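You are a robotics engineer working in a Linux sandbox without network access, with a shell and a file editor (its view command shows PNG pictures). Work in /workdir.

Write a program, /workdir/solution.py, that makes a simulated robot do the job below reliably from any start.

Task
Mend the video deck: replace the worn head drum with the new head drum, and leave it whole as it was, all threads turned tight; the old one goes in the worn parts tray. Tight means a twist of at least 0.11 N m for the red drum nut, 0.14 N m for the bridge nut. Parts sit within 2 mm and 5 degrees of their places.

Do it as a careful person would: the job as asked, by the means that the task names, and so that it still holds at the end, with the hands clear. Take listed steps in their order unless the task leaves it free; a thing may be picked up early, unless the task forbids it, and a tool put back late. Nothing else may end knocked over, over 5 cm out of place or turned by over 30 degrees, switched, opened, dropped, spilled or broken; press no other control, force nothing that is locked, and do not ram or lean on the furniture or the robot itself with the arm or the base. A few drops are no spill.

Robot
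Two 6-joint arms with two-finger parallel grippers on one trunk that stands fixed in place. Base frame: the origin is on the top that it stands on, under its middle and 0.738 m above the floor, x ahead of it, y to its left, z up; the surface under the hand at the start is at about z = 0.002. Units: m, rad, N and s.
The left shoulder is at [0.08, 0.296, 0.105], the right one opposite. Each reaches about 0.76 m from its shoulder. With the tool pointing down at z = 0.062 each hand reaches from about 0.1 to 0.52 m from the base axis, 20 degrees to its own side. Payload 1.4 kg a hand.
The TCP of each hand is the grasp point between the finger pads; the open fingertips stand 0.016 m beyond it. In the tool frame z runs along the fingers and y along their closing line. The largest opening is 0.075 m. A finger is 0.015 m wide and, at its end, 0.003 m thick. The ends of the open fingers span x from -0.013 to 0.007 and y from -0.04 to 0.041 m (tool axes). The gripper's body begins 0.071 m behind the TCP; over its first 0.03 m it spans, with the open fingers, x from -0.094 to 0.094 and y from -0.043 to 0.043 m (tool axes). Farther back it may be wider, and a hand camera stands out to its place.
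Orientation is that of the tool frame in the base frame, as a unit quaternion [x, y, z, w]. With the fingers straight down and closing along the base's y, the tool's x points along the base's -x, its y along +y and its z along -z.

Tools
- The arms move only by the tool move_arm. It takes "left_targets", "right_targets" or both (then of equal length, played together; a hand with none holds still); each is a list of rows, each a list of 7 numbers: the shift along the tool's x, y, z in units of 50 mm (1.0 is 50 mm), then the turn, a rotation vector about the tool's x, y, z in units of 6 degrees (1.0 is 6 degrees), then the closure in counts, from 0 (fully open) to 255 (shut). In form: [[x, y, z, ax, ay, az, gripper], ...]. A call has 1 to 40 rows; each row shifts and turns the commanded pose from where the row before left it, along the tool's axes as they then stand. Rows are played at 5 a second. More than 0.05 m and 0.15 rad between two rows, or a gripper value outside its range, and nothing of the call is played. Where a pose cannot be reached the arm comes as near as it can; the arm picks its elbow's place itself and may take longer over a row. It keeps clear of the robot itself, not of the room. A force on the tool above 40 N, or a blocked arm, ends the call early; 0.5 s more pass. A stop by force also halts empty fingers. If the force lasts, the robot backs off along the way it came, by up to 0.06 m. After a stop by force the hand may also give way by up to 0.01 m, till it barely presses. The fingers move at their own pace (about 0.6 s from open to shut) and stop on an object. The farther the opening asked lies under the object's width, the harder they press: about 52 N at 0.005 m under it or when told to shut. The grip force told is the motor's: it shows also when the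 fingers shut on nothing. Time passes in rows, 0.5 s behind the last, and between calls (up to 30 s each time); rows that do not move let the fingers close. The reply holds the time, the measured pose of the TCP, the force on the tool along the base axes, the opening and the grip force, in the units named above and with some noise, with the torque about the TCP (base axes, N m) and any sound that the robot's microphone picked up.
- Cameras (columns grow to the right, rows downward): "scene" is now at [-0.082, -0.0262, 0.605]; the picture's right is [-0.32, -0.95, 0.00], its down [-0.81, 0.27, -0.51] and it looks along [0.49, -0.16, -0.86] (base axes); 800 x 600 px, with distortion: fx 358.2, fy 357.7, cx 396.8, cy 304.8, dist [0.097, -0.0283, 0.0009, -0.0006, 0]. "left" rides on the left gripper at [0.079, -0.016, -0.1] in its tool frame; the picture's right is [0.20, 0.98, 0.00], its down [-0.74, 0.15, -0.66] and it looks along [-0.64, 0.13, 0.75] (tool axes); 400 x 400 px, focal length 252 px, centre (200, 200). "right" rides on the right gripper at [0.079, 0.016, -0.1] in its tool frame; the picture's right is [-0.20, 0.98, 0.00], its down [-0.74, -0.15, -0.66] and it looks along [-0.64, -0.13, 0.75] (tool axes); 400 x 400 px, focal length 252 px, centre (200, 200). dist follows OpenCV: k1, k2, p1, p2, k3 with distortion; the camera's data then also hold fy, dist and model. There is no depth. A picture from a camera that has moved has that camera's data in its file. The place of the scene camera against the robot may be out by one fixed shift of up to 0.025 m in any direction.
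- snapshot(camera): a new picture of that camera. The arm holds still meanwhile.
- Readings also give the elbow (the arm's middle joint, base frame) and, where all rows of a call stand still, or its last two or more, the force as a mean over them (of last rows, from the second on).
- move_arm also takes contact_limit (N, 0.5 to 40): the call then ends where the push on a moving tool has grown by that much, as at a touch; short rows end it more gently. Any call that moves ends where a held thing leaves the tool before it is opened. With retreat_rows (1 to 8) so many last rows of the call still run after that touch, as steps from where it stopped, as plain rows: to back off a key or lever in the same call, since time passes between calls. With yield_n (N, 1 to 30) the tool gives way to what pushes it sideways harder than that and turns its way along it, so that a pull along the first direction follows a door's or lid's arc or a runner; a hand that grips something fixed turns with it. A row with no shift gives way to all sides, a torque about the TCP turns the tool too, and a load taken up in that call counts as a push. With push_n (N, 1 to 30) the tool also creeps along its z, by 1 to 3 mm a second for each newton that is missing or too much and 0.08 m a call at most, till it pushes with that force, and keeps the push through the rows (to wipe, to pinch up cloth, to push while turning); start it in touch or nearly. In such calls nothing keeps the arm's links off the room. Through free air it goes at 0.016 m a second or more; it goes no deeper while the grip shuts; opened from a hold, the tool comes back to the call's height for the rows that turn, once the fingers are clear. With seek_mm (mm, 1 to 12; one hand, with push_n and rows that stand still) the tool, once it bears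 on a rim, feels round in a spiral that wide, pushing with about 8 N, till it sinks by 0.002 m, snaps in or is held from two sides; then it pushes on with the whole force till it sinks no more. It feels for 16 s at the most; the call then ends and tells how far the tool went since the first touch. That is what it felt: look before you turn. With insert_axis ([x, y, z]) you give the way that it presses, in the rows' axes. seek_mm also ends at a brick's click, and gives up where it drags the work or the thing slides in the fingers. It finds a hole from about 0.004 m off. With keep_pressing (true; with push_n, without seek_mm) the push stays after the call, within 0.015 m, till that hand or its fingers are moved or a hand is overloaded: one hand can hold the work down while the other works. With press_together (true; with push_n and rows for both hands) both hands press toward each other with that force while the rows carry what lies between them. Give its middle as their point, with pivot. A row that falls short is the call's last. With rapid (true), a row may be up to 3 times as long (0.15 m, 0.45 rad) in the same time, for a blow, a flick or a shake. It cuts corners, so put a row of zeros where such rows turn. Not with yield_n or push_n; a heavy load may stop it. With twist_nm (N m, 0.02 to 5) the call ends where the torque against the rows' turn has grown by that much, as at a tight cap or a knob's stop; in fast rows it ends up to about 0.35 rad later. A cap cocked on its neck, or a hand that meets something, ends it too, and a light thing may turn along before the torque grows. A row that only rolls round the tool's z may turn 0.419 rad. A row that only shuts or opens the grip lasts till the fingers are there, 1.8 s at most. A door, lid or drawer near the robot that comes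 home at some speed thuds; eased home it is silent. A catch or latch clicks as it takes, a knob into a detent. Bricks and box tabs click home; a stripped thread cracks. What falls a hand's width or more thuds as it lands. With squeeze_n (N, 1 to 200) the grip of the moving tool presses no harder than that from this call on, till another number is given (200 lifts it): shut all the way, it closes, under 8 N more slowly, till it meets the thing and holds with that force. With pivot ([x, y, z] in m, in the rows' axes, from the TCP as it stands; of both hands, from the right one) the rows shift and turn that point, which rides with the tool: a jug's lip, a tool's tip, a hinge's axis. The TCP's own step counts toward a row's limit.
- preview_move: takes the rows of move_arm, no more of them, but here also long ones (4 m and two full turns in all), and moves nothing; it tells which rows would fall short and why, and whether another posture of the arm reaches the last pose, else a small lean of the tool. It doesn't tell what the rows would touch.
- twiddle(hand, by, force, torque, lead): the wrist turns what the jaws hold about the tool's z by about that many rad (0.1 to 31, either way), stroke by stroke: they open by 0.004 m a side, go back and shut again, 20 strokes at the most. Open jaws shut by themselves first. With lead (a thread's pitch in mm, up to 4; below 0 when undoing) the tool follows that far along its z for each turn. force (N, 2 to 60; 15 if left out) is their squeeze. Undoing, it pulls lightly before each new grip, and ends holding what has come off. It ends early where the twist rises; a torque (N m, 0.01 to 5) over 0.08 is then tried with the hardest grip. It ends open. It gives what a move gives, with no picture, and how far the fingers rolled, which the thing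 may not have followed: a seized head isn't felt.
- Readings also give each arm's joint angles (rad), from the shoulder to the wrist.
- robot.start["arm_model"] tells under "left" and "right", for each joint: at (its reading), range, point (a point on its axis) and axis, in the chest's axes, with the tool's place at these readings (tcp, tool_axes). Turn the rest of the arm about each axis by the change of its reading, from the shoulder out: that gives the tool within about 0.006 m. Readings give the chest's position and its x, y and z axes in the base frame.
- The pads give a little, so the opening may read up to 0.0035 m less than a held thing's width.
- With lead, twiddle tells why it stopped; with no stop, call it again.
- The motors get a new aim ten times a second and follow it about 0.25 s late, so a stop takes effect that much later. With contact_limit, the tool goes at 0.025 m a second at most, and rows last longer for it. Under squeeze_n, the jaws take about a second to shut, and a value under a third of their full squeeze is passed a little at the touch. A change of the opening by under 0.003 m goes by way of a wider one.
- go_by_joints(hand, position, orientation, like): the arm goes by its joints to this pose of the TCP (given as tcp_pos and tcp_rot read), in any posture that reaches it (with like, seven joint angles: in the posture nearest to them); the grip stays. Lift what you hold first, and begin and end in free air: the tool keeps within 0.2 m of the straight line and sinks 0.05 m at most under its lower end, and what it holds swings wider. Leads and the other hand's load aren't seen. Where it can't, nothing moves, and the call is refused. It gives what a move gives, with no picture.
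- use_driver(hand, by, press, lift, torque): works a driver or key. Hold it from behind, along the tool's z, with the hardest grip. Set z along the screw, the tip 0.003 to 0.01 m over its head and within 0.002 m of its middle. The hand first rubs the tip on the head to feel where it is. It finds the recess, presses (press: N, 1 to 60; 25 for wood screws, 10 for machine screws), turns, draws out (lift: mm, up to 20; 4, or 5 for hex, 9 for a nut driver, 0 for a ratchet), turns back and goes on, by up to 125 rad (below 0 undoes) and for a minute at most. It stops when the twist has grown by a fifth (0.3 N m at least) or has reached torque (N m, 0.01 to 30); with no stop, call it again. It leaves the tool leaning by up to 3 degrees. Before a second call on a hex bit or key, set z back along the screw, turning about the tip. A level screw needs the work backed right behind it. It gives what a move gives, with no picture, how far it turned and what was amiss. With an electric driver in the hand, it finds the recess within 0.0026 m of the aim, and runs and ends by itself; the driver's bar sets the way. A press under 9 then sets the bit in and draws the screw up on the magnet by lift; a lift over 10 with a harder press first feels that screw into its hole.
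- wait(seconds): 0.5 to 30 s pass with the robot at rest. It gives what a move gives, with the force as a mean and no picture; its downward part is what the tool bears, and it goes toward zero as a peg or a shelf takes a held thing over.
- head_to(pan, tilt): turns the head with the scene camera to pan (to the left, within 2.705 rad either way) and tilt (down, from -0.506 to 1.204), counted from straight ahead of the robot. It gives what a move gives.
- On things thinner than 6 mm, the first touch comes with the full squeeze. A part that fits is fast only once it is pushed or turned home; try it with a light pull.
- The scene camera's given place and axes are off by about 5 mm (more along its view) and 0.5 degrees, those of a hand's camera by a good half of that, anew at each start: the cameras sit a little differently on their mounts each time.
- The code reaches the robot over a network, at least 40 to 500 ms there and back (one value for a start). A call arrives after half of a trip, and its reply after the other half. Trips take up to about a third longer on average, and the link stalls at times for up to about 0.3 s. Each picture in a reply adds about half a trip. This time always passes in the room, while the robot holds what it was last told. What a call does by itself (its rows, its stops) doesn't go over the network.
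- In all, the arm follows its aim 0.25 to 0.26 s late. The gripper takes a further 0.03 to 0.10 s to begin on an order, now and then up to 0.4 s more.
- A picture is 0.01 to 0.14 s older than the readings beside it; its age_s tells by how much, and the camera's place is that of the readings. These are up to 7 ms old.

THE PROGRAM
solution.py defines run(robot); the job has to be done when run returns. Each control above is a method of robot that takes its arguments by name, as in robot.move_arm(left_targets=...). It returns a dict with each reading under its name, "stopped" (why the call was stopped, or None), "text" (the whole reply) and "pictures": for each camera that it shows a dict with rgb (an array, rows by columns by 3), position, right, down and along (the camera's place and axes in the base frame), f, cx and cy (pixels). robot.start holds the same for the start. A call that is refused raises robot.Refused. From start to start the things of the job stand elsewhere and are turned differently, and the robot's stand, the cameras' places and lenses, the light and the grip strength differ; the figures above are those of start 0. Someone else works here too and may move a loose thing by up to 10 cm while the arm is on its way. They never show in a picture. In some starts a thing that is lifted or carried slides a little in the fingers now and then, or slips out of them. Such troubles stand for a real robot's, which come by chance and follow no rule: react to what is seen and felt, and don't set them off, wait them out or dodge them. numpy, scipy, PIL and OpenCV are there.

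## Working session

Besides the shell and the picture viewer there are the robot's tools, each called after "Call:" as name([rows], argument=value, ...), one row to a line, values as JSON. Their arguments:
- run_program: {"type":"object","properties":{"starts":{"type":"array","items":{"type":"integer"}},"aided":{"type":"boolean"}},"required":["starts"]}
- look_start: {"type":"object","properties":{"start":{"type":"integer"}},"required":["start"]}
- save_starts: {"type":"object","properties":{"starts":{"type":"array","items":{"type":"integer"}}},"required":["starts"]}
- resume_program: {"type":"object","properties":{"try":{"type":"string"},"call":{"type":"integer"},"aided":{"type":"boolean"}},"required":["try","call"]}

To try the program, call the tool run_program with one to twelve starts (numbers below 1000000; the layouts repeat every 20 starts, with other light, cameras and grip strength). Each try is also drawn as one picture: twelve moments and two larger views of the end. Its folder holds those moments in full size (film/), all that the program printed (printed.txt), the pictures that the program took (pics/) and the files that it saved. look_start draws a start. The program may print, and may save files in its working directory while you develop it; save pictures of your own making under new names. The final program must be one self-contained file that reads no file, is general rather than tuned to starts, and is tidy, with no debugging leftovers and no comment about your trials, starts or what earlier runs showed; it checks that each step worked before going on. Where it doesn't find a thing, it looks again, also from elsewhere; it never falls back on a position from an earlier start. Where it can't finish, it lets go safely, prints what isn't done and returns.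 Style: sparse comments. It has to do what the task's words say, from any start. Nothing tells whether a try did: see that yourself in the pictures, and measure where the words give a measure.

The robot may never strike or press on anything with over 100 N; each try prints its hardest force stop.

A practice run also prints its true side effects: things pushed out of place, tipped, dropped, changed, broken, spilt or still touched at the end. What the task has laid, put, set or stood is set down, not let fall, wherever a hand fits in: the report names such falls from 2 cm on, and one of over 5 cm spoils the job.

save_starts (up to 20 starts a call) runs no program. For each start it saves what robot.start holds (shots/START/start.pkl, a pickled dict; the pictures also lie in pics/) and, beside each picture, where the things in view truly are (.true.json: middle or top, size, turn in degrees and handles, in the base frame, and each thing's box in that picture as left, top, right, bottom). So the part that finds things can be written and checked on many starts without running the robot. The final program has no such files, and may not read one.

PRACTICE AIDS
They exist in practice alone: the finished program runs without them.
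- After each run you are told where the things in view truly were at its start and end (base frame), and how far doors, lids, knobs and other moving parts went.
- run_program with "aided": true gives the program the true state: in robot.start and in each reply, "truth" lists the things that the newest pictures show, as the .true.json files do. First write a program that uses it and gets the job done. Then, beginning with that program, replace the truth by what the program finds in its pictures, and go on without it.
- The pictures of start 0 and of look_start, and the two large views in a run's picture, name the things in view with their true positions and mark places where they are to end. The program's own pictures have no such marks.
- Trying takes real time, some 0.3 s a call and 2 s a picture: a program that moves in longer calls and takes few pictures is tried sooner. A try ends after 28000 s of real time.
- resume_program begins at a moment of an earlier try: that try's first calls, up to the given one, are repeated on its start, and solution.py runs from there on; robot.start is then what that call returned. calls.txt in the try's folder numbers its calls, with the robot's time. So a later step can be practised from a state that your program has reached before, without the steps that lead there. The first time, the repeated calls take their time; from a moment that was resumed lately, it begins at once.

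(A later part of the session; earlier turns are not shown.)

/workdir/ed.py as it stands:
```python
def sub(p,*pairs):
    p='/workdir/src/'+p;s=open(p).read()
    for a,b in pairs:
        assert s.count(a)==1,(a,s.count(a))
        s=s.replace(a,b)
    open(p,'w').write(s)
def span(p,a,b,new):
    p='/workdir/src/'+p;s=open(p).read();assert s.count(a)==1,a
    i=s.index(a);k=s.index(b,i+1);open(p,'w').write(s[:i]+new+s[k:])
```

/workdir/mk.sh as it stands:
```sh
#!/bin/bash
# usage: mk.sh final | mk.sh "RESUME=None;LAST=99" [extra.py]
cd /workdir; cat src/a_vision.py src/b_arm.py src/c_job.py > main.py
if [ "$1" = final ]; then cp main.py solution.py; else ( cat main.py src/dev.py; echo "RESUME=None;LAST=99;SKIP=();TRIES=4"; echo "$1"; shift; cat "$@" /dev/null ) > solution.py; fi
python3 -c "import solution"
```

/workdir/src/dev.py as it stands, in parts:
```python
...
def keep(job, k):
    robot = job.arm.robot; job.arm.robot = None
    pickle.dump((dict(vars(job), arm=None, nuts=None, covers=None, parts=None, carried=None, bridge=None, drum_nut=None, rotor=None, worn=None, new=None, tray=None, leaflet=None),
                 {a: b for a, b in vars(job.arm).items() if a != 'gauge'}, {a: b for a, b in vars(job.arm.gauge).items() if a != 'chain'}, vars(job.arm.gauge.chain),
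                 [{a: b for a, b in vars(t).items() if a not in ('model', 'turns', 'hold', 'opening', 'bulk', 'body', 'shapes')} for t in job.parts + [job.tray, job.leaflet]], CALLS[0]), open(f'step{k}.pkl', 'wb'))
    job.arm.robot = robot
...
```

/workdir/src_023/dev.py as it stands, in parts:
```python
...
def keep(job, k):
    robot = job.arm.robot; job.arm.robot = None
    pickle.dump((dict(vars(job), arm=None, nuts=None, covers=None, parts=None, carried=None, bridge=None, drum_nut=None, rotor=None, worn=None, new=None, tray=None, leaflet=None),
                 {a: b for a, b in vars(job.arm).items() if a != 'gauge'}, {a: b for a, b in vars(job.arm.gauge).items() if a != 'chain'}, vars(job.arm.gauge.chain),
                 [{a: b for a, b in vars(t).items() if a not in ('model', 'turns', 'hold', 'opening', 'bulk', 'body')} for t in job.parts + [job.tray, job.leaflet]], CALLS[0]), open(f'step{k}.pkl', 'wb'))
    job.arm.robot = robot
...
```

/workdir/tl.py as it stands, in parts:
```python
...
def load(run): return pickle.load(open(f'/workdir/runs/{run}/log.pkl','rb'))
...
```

Call:
run_program(starts=[63,65,76,60,61,62,64,66,67,68,69,70])

```text
start 63: the program ran to its end; ended at 0 s after 0 calls; force stops 0; side effects: none; picture: runs/026_start63/film.png
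truly, at the start (base frame, m): video deck middle [0.413, -0.254, 0.056], turned -34.0 degrees; new head drum middle [0.704, -0.327, 0.019], turned 38.0 degrees; drum rotor middle [0.427, -0.233, 0.071], turned -34.0 degrees; earth bridge middle [0.427, -0.233, 0.097], turned -34.0 degrees; red drum nut middle [0.427, -0.233, 0.083], turned -34.0 degrees; bridge nut middle [0.374, -0.198, 0.11], turned -34.0 degrees; bridge nut middle [0.48, -0.269, 0.11], turned -34.0 degrees; worn head drum middle [0.427, -0.233, 0.055], turned -34.0 degrees; worn parts tray top [0.227, -0.09, 0.006], turned -70.0 degrees; drum pad middle [0.641, -0.32, 0.007], turned -17.0 degrees; worn parts tray middle [0.227, -0.09, 0.017], turned -70.0 degrees; video deck leaflet middle [0.617, -0.013, 0.135], turned -49.0 degrees
truly, at the end (base frame, m): video deck middle [0.413, -0.254, 0.056], turned -34.0 degrees; new head drum middle [0.704, -0.327, 0.019], turned 38.0 degrees; drum rotor middle [0.427, -0.233, 0.071], turned -34.0 degrees; earth bridge middle [0.427, -0.233, 0.097], turned -34.0 degrees; red drum nut middle [0.427, -0.233, 0.083], turned -34.0 degrees; bridge nut middle [0.374, -0.198, 0.11], turned -34.0 degrees; bridge nut middle [0.48, -0.269, 0.11], turned -34.0 degrees; worn head drum middle [0.427, -0.233, 0.055], turned -34.0 degrees; worn parts tray top [0.227, -0.09, 0.006], turned -70.0 degrees; drum pad middle [0.641, -0.32, 0.007], turned -17.0 degrees; worn parts tray middle [0.227, -0.09, 0.017], turned -70.0 degrees; video deck leaflet middle [0.617, -0.013, 0.135], turned -49.0 degrees
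body')} for t in job.parts + [job.tray, job.leaflet]], CALLS[0]), open(f'step{k}.pkl', 'wb'))
                 ^^^^^^^^^^^^^^^^^^^^^^^^^^^^^^^^^^^^^^^^^^^^^^^^^^^^^^^^^^^^^^^^^^^^^^^^^^^^^^^^^^^^^^^^^^^^^^^^^^^^^^^^^^^^^^^^^^^^^^^^^^^^^^^^^^^^^^^^^^^^^^^^^^^^^^^^^^^^^^^^^^^^^^^^^^^^^^^^^^^^^^^^^^^
_pickle.PicklingError: Can't pickle <class '<run_path>.Solid'>: import of module '<run_path>' failed

mishaps: []

start 65: the program ran to its end; ended at 0 s after 0 calls; force stops 0; side effects: none; picture: runs/026_start65/film.png
truly, at the start (base frame, m): video deck middle [0.412, -0.239, 0.056], turned -52.0 degrees; new head drum middle [0.658, -0.338, 0.013], turned 59.0 degrees; drum rotor middle [0.432, -0.224, 0.071], turned -52.0 degrees; earth bridge middle [0.432, -0.224, 0.097], turned -52.0 degrees; red drum nut middle [0.432, -0.224, 0.083], turned -52.0 degrees; bridge nut middle [0.393, -0.173, 0.11], turned -52.0 degrees; bridge nut middle [0.471, -0.275, 0.11], turned -52.0 degrees; worn head drum middle [0.432, -0.224, 0.055], turned -52.0 degrees; worn parts tray top [0.2, -0.088, 0.006], turned -15.0 degrees; drum pad middle [0.552, -0.413, 0.007], turned -45.0 degrees; video deck leaflet middle [0.563, -0.037, 0.135], turned -42.0 degrees; worn parts tray middle [0.2, -0.088, 0.017], turned -15.0 degrees
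truly, at the end (base frame, m): video deck middle [0.412, -0.239, 0.056], turned -52.0 degrees; new head drum middle [0.658, -0.338, 0.013], turned 59.0 degrees; drum rotor middle [0.432, -0.224, 0.071], turned -52.0 degrees; earth bridge middle [0.432, -0.224, 0.097], turned -52.0 degrees; red drum nut middle [0.432, -0.224, 0.083], turned -52.0 degrees; bridge nut middle [0.393, -0.173, 0.11], turned -52.0 degrees; bridge nut middle [0.471, -0.275, 0.11], turned -52.0 degrees; worn head drum middle [0.432, -0.224, 0.055], turned -52.0 degrees; worn parts tray top [0.2, -0.088, 0.006], turned -15.0 degrees; drum pad middle [0.552, -0.413, 0.007], turned -45.0 degrees; video deck leaflet middle [0.563, -0.037, 0.135], turned -42.0 degrees; worn parts tray middle [0.2, -0.088, 0.017], turned -15.0 degrees
body')} for t in job.parts + [job.tray, job.leaflet]], CALLS[0]), open(f'step{k}.pkl', 'wb'))
                 ^^^^^^^^^^^^^^^^^^^^^^^^^^^^^^^^^^^^^^^^^^^^^^^^^^^^^^^^^^^^^^^^^^^^^^^^^^^^^^^^^^^^^^^^^^^^^^^^^^^^^^^^^^^^^^^^^^^^^^^^^^^^^^^^^^^^^^^^^^^^^^^^^^^^^^^^^^^^^^^^^^^^^^^^^^^^^^^^^^^^^^^^^^^
_pickle.PicklingError: Can't pickle <class '<run_path>.Solid'>: import of module '<run_path>' failed

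mishaps: []

start 76: the program ran to its end; ended at 0 s after 0 calls; force stops 0; side effects: none; picture: runs/026_start76/film.png
truly, at the start (base frame, m): video deck middle [0.367, -0.21, 0.056], turned -44.0 degrees; new head drum middle [0.361, -0.459, 0.012], turned -65.0 degrees; drum rotor middle [0.385, -0.192, 0.071], turned -44.0 degrees; earth bridge middle [0.385, -0.192, 0.097], turned -44.0 degrees; red drum nut middle [0.385, -0.192, 0.083], turned -44.0 degrees; bridge nut middle [0.339, -0.147, 0.11], turned -44.0 degrees; bridge nut middle [0.431, -0.236, 0.11], turned -44.0 degrees; worn head drum middle [0.385, -0.192, 0.055], turned -44.0 degrees; worn parts tray top [0.164, -0.067, 0.006], turned -63.0 degrees; drum pad middle [0.516, -0.378, 0.007], turned -45.0 degrees; video deck leaflet middle [0.618, -0.132, 0.135], turned -48.0 degrees; worn parts tray middle [0.164, -0.067, 0.017], turned -63.0 degrees
truly, at the end (base frame, m): video deck middle [0.367, -0.21, 0.056], turned -44.0 degrees; new head drum middle [0.361, -0.459, 0.012], turned -65.0 degrees; drum rotor middle [0.385, -0.192, 0.071], turned -44.0 degrees; earth bridge middle [0.385, -0.192, 0.097], turned -44.0 degrees; red drum nut middle [0.385, -0.192, 0.083], turned -44.0 degrees; bridge nut middle [0.339, -0.147, 0.11], turned -44.0 degrees; bridge nut middle [0.431, -0.236, 0.11], turned -44.0 degrees; worn head drum middle [0.385, -0.192, 0.055], turned -44.0 degrees; worn parts tray top [0.164, -0.067, 0.006], turned -63.0 degrees; drum pad middle [0.516, -0.378, 0.007], turned -45.0 degrees; video deck leaflet middle [0.618, -0.132, 0.135], turned -48.0 degrees; worn parts tray middle [0.164, -0.067, 0.017], turned -63.0 degrees
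body')} for t in job.parts + [job.tray, job.leaflet]], CALLS[0]), open(f'step{k}.pkl', 'wb'))
                 ^^^^^^^^^^^^^^^^^^^^^^^^^^^^^^^^^^^^^^^^^^^^^^^^^^^^^^^^^^^^^^^^^^^^^^^^^^^^^^^^^^^^^^^^^^^^^^^^^^^^^^^^^^^^^^^^^^^^^^^^^^^^^^^^^^^^^^^^^^^^^^^^^^^^^^^^^^^^^^^^^^^^^^^^^^^^^^^^^^^^^^^^^^^
_pickle.PicklingError: Can't pickle <class '<run_path>.Solid'>: import of module '<run_path>' failed

mishaps: []

start 60: the program ran to its end; ended at 0 s after 0 calls; force stops 0; side effects: none; picture: runs/026_start60/film.png
truly, at the start (base frame, m): video deck middle [0.354, -0.177, 0.056], turned -50.0 degrees; new head drum middle [0.522, -0.371, 0.023], turned -13.0 degrees; drum rotor middle [0.373, -0.161, 0.071], turned -50.0 degrees; earth bridge middle [0.373, -0.161, 0.097], turned -50.0 degrees; bridge nut middle [0.332, -0.112, 0.11], turned -50.0 degrees; bridge nut middle [0.414, -0.21, 0.11], turned -50.0 degrees; worn head drum middle [0.373, -0.161, 0.055], turned -50.0 degrees; worn parts tray top [0.128, -0.083, 0.006], turned -28.0 degrees; drum pad middle [0.495, -0.363, 0.007], turned -27.0 degrees; video deck leaflet middle [0.607, -0.055, 0.135], turned -43.0 degrees; worn parts tray middle [0.128, -0.083, 0.017], turned -28.0 degrees
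truly, at the end (base frame, m): video deck middle [0.354, -0.177, 0.056], turned -50.0 degrees; new head drum middle [0.522, -0.371, 0.023], turned -13.0 degrees; drum rotor middle [0.373, -0.161, 0.071], turned -50.0 degrees; earth bridge middle [0.373, -0.161, 0.097], turned -50.0 degrees; bridge nut middle [0.332, -0.112, 0.11], turned -50.0 degrees; bridge nut middle [0.414, -0.21, 0.11], turned -50.0 degrees; worn head drum middle [0.373, -0.161, 0.055], turned -50.0 degrees; worn parts tray top [0.128, -0.083, 0.006], turned -28.0 degrees; drum pad middle [0.495, -0.363, 0.007], turned -27.0 degrees; video deck leaflet middle [0.607, -0.055, 0.135], turned -43.0 degrees; worn parts tray middle [0.128, -0.083, 0.017], turned -28.0 degrees
body')} for t in job.parts + [job.tray, job.leaflet]], CALLS[0]), open(f'step{k}.pkl', 'wb'))
                 ^^^^^^^^^^^^^^^^^^^^^^^^^^^^^^^^^^^^^^^^^^^^^^^^^^^^^^^^^^^^^^^^^^^^^^^^^^^^^^^^^^^^^^^^^^^^^^^^^^^^^^^^^^^^^^^^^^^^^^^^^^^^^^^^^^^^^^^^^^^^^^^^^^^^^^^^^^^^^^^^^^^^^^^^^^^^^^^^^^^^^^^^^^^
_pickle.PicklingError: Can't pickle <class '<run_path>.Solid'>: import of module '<run_path>' failed

mishaps: []

start 61: the program ran to its end; ended at 0 s after 0 calls; force stops 0; side effects: none; picture: runs/026_start61/film.png
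truly, at the start (base frame, m): video deck middle [0.407, -0.25, 0.056], turned -60.0 degrees; new head drum middle [0.542, -0.39, 0.022], turned -114.0 degrees; drum rotor middle [0.429, -0.237, 0.071], turned -60.0 degrees; earth bridge middle [0.429, -0.237, 0.097], turned -60.0 degrees; red drum nut middle [0.429, -0.237, 0.083], turned -60.0 degrees; bridge nut middle [0.397, -0.182, 0.11], turned -60.0 degrees; bridge nut middle [0.461, -0.293, 0.11], turned -60.0 degrees; worn head drum middle [0.429, -0.237, 0.055], turned -60.0 degrees; worn parts tray top [0.266, -0.004, 0.006], turned -64.0 degrees; drum pad middle [0.588, -0.391, 0.007], turned -74.0 degrees; worn parts tray middle [0.266, -0.004, 0.017], turned -64.0 degrees; video deck leaflet middle [0.557, 0.052, 0.135], turned -49.0 degrees
truly, at the end (base frame, m): video deck middle [0.407, -0.25, 0.056], turned -60.0 degrees; new head drum middle [0.542, -0.39, 0.022], turned -114.0 degrees; drum rotor middle [0.429, -0.237, 0.071], turned -60.0 degrees; earth bridge middle [0.429, -0.237, 0.097], turned -60.0 degrees; red drum nut middle [0.429, -0.237, 0.083], turned -60.0 degrees; bridge nut middle [0.397, -0.182, 0.11], turned -60.0 degrees; bridge nut middle [0.461, -0.293, 0.11], turned -60.0 degrees; worn head drum middle [0.429, -0.237, 0.055], turned -60.0 degrees; worn parts tray top [0.266, -0.004, 0.006], turned -64.0 degrees; drum pad middle [0.588, -0.391, 0.007], turned -74.0 degrees; worn parts tray middle [0.266, -0.004, 0.017], turned -64.0 degrees; video deck leaflet middle [0.557, 0.052, 0.135], turned -49.0 degrees
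body')} for t in job.parts + [job.tray, job.leaflet]], CALLS[0]), open(f'step{k}.pkl', 'wb'))
                 ^^^^^^^^^^^^^^^^^^^^^^^^^^^^^^^^^^^^^^^^^^^^^^^^^^^^^^^^^^^^^^^^^^^^^^^^^^^^^^^^^^^^^^^^^^^^^^^^^^^^^^^^^^^^^^^^^^^^^^^^^^^^^^^^^^^^^^^^^^^^^^^^^^^^^^^^^^^^^^^^^^^^^^^^^^^^^^^^^^^^^^^^^^^
_pickle.PicklingError: Can't pickle <class '<run_path>.Solid'>: import of module '<run_path>' failed

mishaps: []

start 62: the program ran to its end; ended at 0 s after 0 calls; force stops 0; side effects: none; picture: runs/026_start62/film.png
truly, at the start (base frame, m): video deck middle [0.396, -0.248, 0.056], turned -58.0 degrees; new head drum middle [0.337, -0.454, 0.011], turned 13.0 degrees; drum rotor middle [0.417, -0.235, 0.071], turned -58.0 degrees; earth bridge middle [0.417, -0.235, 0.097], turned -58.0 degrees; red drum nut middle [0.417, -0.235, 0.083], turned -58.0 degrees; bridge nut middle [0.383, -0.18, 0.11], turned -58.0 degrees; bridge nut middle [0.451, -0.289, 0.11], turned -58.0 degrees; worn head drum middle [0.417, -0.235, 0.055], turned -58.0 degrees; worn parts tray top [0.26, -0.028, 0.006], turned -60.0 degrees; drum pad middle [0.552, -0.413, 0.007], turned -45.0 degrees; video deck leaflet middle [0.642, -0.137, 0.135], turned -40.0 degrees; worn parts tray middle [0.26, -0.028, 0.017], turned -60.0 degrees
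truly, at the end (base frame, m): video deck middle [0.396, -0.248, 0.056], turned -58.0 degrees; new head drum middle [0.337, -0.454, 0.011], turned 13.0 degrees; drum rotor middle [0.417, -0.235, 0.071], turned -58.0 degrees; earth bridge middle [0.417, -0.235, 0.097], turned -58.0 degrees; red drum nut middle [0.417, -0.235, 0.083], turned -58.0 degrees; bridge nut middle [0.383, -0.18, 0.11], turned -58.0 degrees; bridge nut middle [0.451, -0.289, 0.11], turned -58.0 degrees; worn head drum middle [0.417, -0.235, 0.055], turned -58.0 degrees; worn parts tray top [0.26, -0.028, 0.006], turned -60.0 degrees; drum pad middle [0.552, -0.413, 0.007], turned -45.0 degrees; video deck leaflet middle [0.642, -0.137, 0.135], turned -40.0 degrees; worn parts tray middle [0.26, -0.028, 0.017], turned -60.0 degrees
body')} for t in job.parts + [job.tray, job.leaflet]], CALLS[0]), open(f'step{k}.pkl', 'wb'))
                 ^^^^^^^^^^^^^^^^^^^^^^^^^^^^^^^^^^^^^^^^^^^^^^^^^^^^^^^^^^^^^^^^^^^^^^^^^^^^^^^^^^^^^^^^^^^^^^^^^^^^^^^^^^^^^^^^^^^^^^^^^^^^^^^^^^^^^^^^^^^^^^^^^^^^^^^^^^^^^^^^^^^^^^^^^^^^^^^^^^^^^^^^^^^
_pickle.PicklingError: Can't pickle <class '<run_path>.Solid'>: import of module '<run_path>' failed

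mishaps: []

start 64: the program ran to its end; ended at 0 s after 0 calls; force stops 0; side effects: none; picture: runs/026_start64/film.png
truly, at the start (base frame, m): video deck middle [0.42, -0.255, 0.056], turned -51.0 degrees; new head drum middle [0.498, -0.531, 0.013], turned -160.0 degrees; drum rotor middle [0.439, -0.239, 0.071], turned -51.0 degrees; earth bridge middle [0.439, -0.239, 0.097], turned -51.0 degrees; red drum nut middle [0.439, -0.239, 0.083], turned -51.0 degrees; bridge nut middle [0.399, -0.189, 0.11], turned -51.0 degrees; bridge nut middle [0.479, -0.289, 0.11], turned -51.0 degrees; worn head drum middle [0.439, -0.239, 0.055], turned -51.0 degrees; worn parts tray top [0.289, 0.007, 0.006], turned -28.0 degrees; drum pad middle [0.552, -0.413, 0.007], turned -45.0 degrees; worn parts tray middle [0.289, 0.007, 0.017], turned -28.0 degrees; video deck leaflet middle [0.671, -0.142, 0.135], turned -48.0 degrees
truly, at the end (base frame, m): video deck middle [0.42, -0.255, 0.056], turned -51.0 degrees; new head drum middle [0.498, -0.531, 0.013], turned -160.0 degrees; drum rotor middle [0.439, -0.239, 0.071], turned -51.0 degrees; earth bridge middle [0.439, -0.239, 0.097], turned -51.0 degrees; red drum nut middle [0.439, -0.239, 0.083], turned -51.0 degrees; bridge nut middle [0.399, -0.189, 0.11], turned -51.0 degrees; bridge nut middle [0.479, -0.289, 0.11], turned -51.0 degrees; worn head drum middle [0.439, -0.239, 0.055], turned -51.0 degrees; worn parts tray top [0.289, 0.007, 0.006], turned -28.0 degrees; drum pad middle [0.552, -0.413, 0.007], turned -45.0 degrees; worn parts tray middle [0.289, 0.007, 0.017], turned -28.0 degrees; video deck leaflet middle [0.671, -0.142, 0.135], turned -48.0 degrees
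body')} for t in job.parts + [job.tray, job.leaflet]], CALLS[0]), open(f'step{k}.pkl', 'wb'))
                 ^^^^^^^^^^^^^^^^^^^^^^^^^^^^^^^^^^^^^^^^^^^^^^^^^^^^^^^^^^^^^^^^^^^^^^^^^^^^^^^^^^^^^^^^^^^^^^^^^^^^^^^^^^^^^^^^^^^^^^^^^^^^^^^^^^^^^^^^^^^^^^^^^^^^^^^^^^^^^^^^^^^^^^^^^^^^^^^^^^^^^^^^^^^
_pickle.PicklingError: Can't pickle <class '<run_path>.Solid'>: import of module '<run_path>' failed

mishaps: []

start 66: the program ran to its end; ended at 0 s after 0 calls; force stops 0; side effects: none; picture: runs/026_start66/film.png
truly, at the start (base frame, m): video deck middle [0.385, -0.245, 0.056], turned -41.0 degrees; new head drum middle [0.537, -0.407, 0.019], turned 132.0 degrees; drum rotor middle [0.402, -0.226, 0.071], turned -41.0 degrees; earth bridge middle [0.402, -0.226, 0.097], turned -41.0 degrees; red drum nut middle [0.402, -0.226, 0.083], turned -41.0 degrees; bridge nut middle [0.353, -0.184, 0.11], turned -41.0 degrees; bridge nut middle [0.45, -0.268, 0.11], turned -41.0 degrees; worn head drum middle [0.402, -0.226, 0.055], turned -41.0 degrees; worn parts tray top [0.216, -0.06, 0.006], turned -35.0 degrees; drum pad middle [0.57, -0.352, 0.007], turned -42.0 degrees; worn parts tray middle [0.216, -0.06, 0.017], turned -35.0 degrees; video deck leaflet middle [0.508, 0.021, 0.135], turned -53.0 degrees
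truly, at the end (base frame, m): video deck middle [0.385, -0.245, 0.056], turned -41.0 degrees; new head drum middle [0.537, -0.407, 0.019], turned 132.0 degrees; drum rotor middle [0.402, -0.226, 0.071], turned -41.0 degrees; earth bridge middle [0.402, -0.226, 0.097], turned -41.0 degrees; red drum nut middle [0.402, -0.226, 0.083], turned -41.0 degrees; bridge nut middle [0.353, -0.184, 0.11], turned -41.0 degrees; bridge nut middle [0.45, -0.268, 0.11], turned -41.0 degrees; worn head drum middle [0.402, -0.226, 0.055], turned -41.0 degrees; worn parts tray top [0.216, -0.06, 0.006], turned -35.0 degrees; drum pad middle [0.57, -0.352, 0.007], turned -42.0 degrees; worn parts tray middle [0.216, -0.06, 0.017], turned -35.0 degrees; video deck leaflet middle [0.508, 0.021, 0.135], turned -53.0 degrees
body')} for t in job.parts + [job.tray, job.leaflet]], CALLS[0]), open(f'step{k}.pkl', 'wb'))
                 ^^^^^^^^^^^^^^^^^^^^^^^^^^^^^^^^^^^^^^^^^^^^^^^^^^^^^^^^^^^^^^^^^^^^^^^^^^^^^^^^^^^^^^^^^^^^^^^^^^^^^^^^^^^^^^^^^^^^^^^^^^^^^^^^^^^^^^^^^^^^^^^^^^^^^^^^^^^^^^^^^^^^^^^^^^^^^^^^^^^^^^^^^^^
_pickle.PicklingError: Can't pickle <class '<run_path>.Solid'>: import of module '<run_path>' failed

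mishaps: []

start 67: the program ran to its end; ended at 0 s after 0 calls; force stops 0; side effects: none; picture: runs/026_start67/film.png
truly, at the start (base frame, m): video deck middle [0.424, -0.238, 0.056], turned -71.0 degrees; new head drum middle [0.385, -0.516, 0.011], turned 176.0 degrees; drum rotor middle [0.447, -0.229, 0.071], turned -71.0 degrees; earth bridge middle [0.447, -0.229, 0.097], turned -71.0 degrees; red drum nut middle [0.447, -0.229, 0.083], turned -71.0 degrees; bridge nut middle [0.426, -0.169, 0.11], turned -71.0 degrees; bridge nut middle [0.468, -0.29, 0.11], turned -71.0 degrees; worn head drum middle [0.447, -0.229, 0.055], turned -71.0 degrees; worn parts tray top [0.243, -0.077, 0.006], turned -50.0 degrees; drum pad middle [0.552, -0.413, 0.007], turned -45.0 degrees; worn parts tray middle [0.243, -0.077, 0.017], turned -50.0 degrees; video deck leaflet middle [0.592, -0.053, 0.135], turned -44.0 degrees
truly, at the end (base frame, m): video deck middle [0.424, -0.238, 0.056], turned -71.0 degrees; new head drum middle [0.385, -0.516, 0.011], turned 176.0 degrees; drum rotor middle [0.447, -0.229, 0.071], turned -71.0 degrees; earth bridge middle [0.447, -0.229, 0.097], turned -71.0 degrees; red drum nut middle [0.447, -0.229, 0.083], turned -71.0 degrees; bridge nut middle [0.426, -0.169, 0.11], turned -71.0 degrees; bridge nut middle [0.468, -0.29, 0.11], turned -71.0 degrees; worn head drum middle [0.447, -0.229, 0.055], turned -71.0 degrees; worn parts tray top [0.243, -0.077, 0.006], turned -50.0 degrees; drum pad middle [0.552, -0.413, 0.007], turned -45.0 degrees; worn parts tray middle [0.243, -0.077, 0.017], turned -50.0 degrees; video deck leaflet middle [0.592, -0.053, 0.135], turned -44.0 degrees
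body')} for t in job.parts + [job.tray, job.leaflet]], CALLS[0]), open(f'step{k}.pkl', 'wb'))
                 ^^^^^^^^^^^^^^^^^^^^^^^^^^^^^^^^^^^^^^^^^^^^^^^^^^^^^^^^^^^^^^^^^^^^^^^^^^^^^^^^^^^^^^^^^^^^^^^^^^^^^^^^^^^^^^^^^^^^^^^^^^^^^^^^^^^^^^^^^^^^^^^^^^^^^^^^^^^^^^^^^^^^^^^^^^^^^^^^^^^^^^^^^^^
_pickle.PicklingError: Can't pickle <class '<run_path>.Solid'>: import of module '<run_path>' failed

mishaps: []

start 68: the program ran to its end; ended at 0 s after 0 calls; force stops 0; side effects: none; picture: runs/026_start68/film.png
truly, at the start (base frame, m): video deck middle [0.42, -0.242, 0.056], turned -70.0 degrees; drum rotor middle [0.443, -0.234, 0.071], turned -70.0 degrees; earth bridge middle [0.443, -0.234, 0.097], turned -70.0 degrees; red drum nut middle [0.443, -0.234, 0.083], turned -70.0 degrees; bridge nut middle [0.422, -0.173, 0.11], turned -70.0 degrees; bridge nut middle [0.465, -0.294, 0.11], turned -70.0 degrees; worn head drum middle [0.443, -0.234, 0.055], turned -70.0 degrees; worn parts tray top [0.256, -0.063, 0.006], turned -31.0 degrees; drum pad middle [0.562, -0.417, 0.007], turned -47.0 degrees; worn parts tray middle [0.256, -0.063, 0.017], turned -31.0 degrees; video deck leaflet middle [0.576, -0.013, 0.135], turned -42.0 degrees
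truly, at the end (base frame, m): video deck middle [0.42, -0.242, 0.056], turned -70.0 degrees; drum rotor middle [0.443, -0.234, 0.071], turned -70.0 degrees; earth bridge middle [0.443, -0.234, 0.097], turned -70.0 degrees; red drum nut middle [0.443, -0.234, 0.083], turned -70.0 degrees; bridge nut middle [0.422, -0.173, 0.11], turned -70.0 degrees; bridge nut middle [0.465, -0.294, 0.11], turned -70.0 degrees; worn head drum middle [0.443, -0.234, 0.055], turned -70.0 degrees; worn parts tray top [0.256, -0.063, 0.006], turned -31.0 degrees; drum pad middle [0.562, -0.417, 0.007], turned -47.0 degrees; worn parts tray middle [0.256, -0.063, 0.017], turned -31.0 degrees; video deck leaflet middle [0.576, -0.013, 0.135], turned -42.0 degrees
body')} for t in job.parts + [job.tray, job.leaflet]], CALLS[0]), open(f'step{k}.pkl', 'wb'))
                 ^^^^^^^^^^^^^^^^^^^^^^^^^^^^^^^^^^^^^^^^^^^^^^^^^^^^^^^^^^^^^^^^^^^^^^^^^^^^^^^^^^^^^^^^^^^^^^^^^^^^^^^^^^^^^^^^^^^^^^^^^^^^^^^^^^^^^^^^^^^^^^^^^^^^^^^^^^^^^^^^^^^^^^^^^^^^^^^^^^^^^^^^^^^
_pickle.PicklingError: Can't pickle <class '<run_path>.Solid'>: import of module '<run_path>' failed

mishaps: []

start 69: the program ran to its end; ended at 0 s after 0 calls; force stops 0; side effects: none; picture: runs/026_start69/film.png
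truly, at the start (base frame, m): video deck middle [0.368, -0.225, 0.056], turned -67.0 degrees; new head drum middle [0.605, -0.332, 0.022], turned -149.0 degrees; drum rotor middle [0.391, -0.216, 0.071], turned -67.0 degrees; earth bridge middle [0.391, -0.216, 0.097], turned -67.0 degrees; red drum nut middle [0.391, -0.216, 0.083], turned -67.0 degrees; bridge nut middle [0.367, -0.157, 0.11], turned -67.0 degrees; bridge nut middle [0.416, -0.275, 0.11], turned -66.0 degrees; worn head drum middle [0.391, -0.216, 0.055], turned -67.0 degrees; worn parts tray top [0.188, -0.057, 0.006], turned -35.0 degrees; drum pad middle [0.565, -0.354, 0.007], turned -59.0 degrees; video deck leaflet middle [0.606, -0.095, 0.135], turned -43.0 degrees; worn parts tray middle [0.188, -0.057, 0.017], turned -35.0 degrees
truly, at the end (base frame, m): video deck middle [0.368, -0.225, 0.056], turned -67.0 degrees; new head drum middle [0.605, -0.332, 0.022], turned -149.0 degrees; drum rotor middle [0.391, -0.216, 0.071], turned -67.0 degrees; earth bridge middle [0.391, -0.216, 0.097], turned -67.0 degrees; red drum nut middle [0.391, -0.216, 0.083], turned -67.0 degrees; bridge nut middle [0.367, -0.157, 0.11], turned -67.0 degrees; bridge nut middle [0.416, -0.275, 0.11], turned -66.0 degrees; worn head drum middle [0.391, -0.216, 0.055], turned -67.0 degrees; worn parts tray top [0.188, -0.057, 0.006], turned -35.0 degrees; drum pad middle [0.565, -0.354, 0.007], turned -59.0 degrees; video deck leaflet middle [0.606, -0.095, 0.135], turned -43.0 degrees; worn parts tray middle [0.188, -0.057, 0.017], turned -35.0 degrees
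body')} for t in job.parts + [job.tray, job.leaflet]], CALLS[0]), open(f'step{k}.pkl', 'wb'))
                 ^^^^^^^^^^^^^^^^^^^^^^^^^^^^^^^^^^^^^^^^^^^^^^^^^^^^^^^^^^^^^^^^^^^^^^^^^^^^^^^^^^^^^^^^^^^^^^^^^^^^^^^^^^^^^^^^^^^^^^^^^^^^^^^^^^^^^^^^^^^^^^^^^^^^^^^^^^^^^^^^^^^^^^^^^^^^^^^^^^^^^^^^^^^
_pickle.PicklingError: Can't pickle <class '<run_path>.Solid'>: import of module '<run_path>' failed

mishaps: []

start 70: the program ran to its end; ended at 0 s after 0 calls; force stops 0; side effects: none; picture: runs/026_start70/film.png
truly, at the start (base frame, m): video deck middle [0.325, -0.251, 0.056], turned -34.0 degrees; new head drum middle [0.477, -0.433, 0.018], turned -13.0 degrees; drum rotor middle [0.339, -0.23, 0.071], turned -34.0 degrees; earth bridge middle [0.339, -0.23, 0.097], turned -34.0 degrees; red drum nut middle [0.339, -0.23, 0.083], turned -34.0 degrees; bridge nut middle [0.286, -0.194, 0.11], turned -34.0 degrees; bridge nut middle [0.392, -0.266, 0.11], turned -34.0 degrees; worn head drum middle [0.339, -0.23, 0.055], turned -34.0 degrees; worn parts tray top [0.192, -0.072, 0.006], turned -45.0 degrees; drum pad middle [0.516, -0.377, 0.007], turned -45.0 degrees; worn parts tray middle [0.192, -0.072, 0.017], turned -45.0 degrees; video deck leaflet middle [0.606, -0.056, 0.135], turned -43.0 degrees
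truly, at the end (base frame, m): video deck middle [0.325, -0.251, 0.056], turned -34.0 degrees; new head drum middle [0.477, -0.433, 0.018], turned -13.0 degrees; drum rotor middle [0.339, -0.23, 0.071], turned -34.0 degrees; earth bridge middle [0.339, -0.23, 0.097], turned -34.0 degrees; red drum nut middle [0.339, -0.23, 0.083], turned -34.0 degrees; bridge nut middle [0.286, -0.194, 0.11], turned -34.0 degrees; bridge nut middle [0.392, -0.266, 0.11], turned -34.0 degrees; worn head drum middle [0.339, -0.23, 0.055], turned -34.0 degrees; worn parts tray top [0.192, -0.072, 0.006], turned -45.0 degrees; drum pad middle [0.516, -0.377, 0.007], turned -45.0 degrees; worn parts tray middle [0.192, -0.072, 0.017], turned -45.0 degrees; video deck leaflet middle [0.606, -0.056, 0.135], turned -43.0 degrees
body')} for t in job.parts + [job.tray, job.leaflet]], CALLS[0]), open(f'step{k}.pkl', 'wb'))
                 ^^^^^^^^^^^^^^^^^^^^^^^^^^^^^^^^^^^^^^^^^^^^^^^^^^^^^^^^^^^^^^^^^^^^^^^^^^^^^^^^^^^^^^^^^^^^^^^^^^^^^^^^^^^^^^^^^^^^^^^^^^^^^^^^^^^^^^^^^^^^^^^^^^^^^^^^^^^^^^^^^^^^^^^^^^^^^^^^^^^^^^^^^^^
_pickle.PicklingError: Can't pickle <class '<run_path>.Solid'>: import of module '<run_path>' failed

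mishaps: []
```

```bash
cd /workdir; python3 - <<'E'
from ed import *
sub('dev.py',("'bulk', 'body')","'bulk', 'body', 'shapes')"))
E
./mk.sh "TRIES=6"; cat > /tmp/dry.py <<'E'
import runpy,pickle,os,sys
g=runpy.run_path('/workdir/solution.py')
class R:
    class Refused(Exception): pass
    start=pickle.load(open('/workdir/shots/0/start.pkl','rb'))
    def __getattr__(s,n):
        def f(**k): raise SystemExit(f'first call {n} ok')
        return f
os.makedirs('/tmp/dry',exist_ok=True); os.chdir('/tmp/dry')
g['run'](R())
E
python3 /tmp/dry.py; cat /tmp/dry/out.txt | tail -5
```

```text
mishaps: []
=== STEP 0 find the deck, the tray and the new head drum call 0 t 0.0 real 0
c1 t0.0 n16 deck[ 397.8 -297.2  113.2] h-0.0 l1.4 lag[0. 0. 0.][0. 0. 0.] F[-0.3, -1.0, -0.7] Mz-0.01 w75.0first call move_arm ok
```

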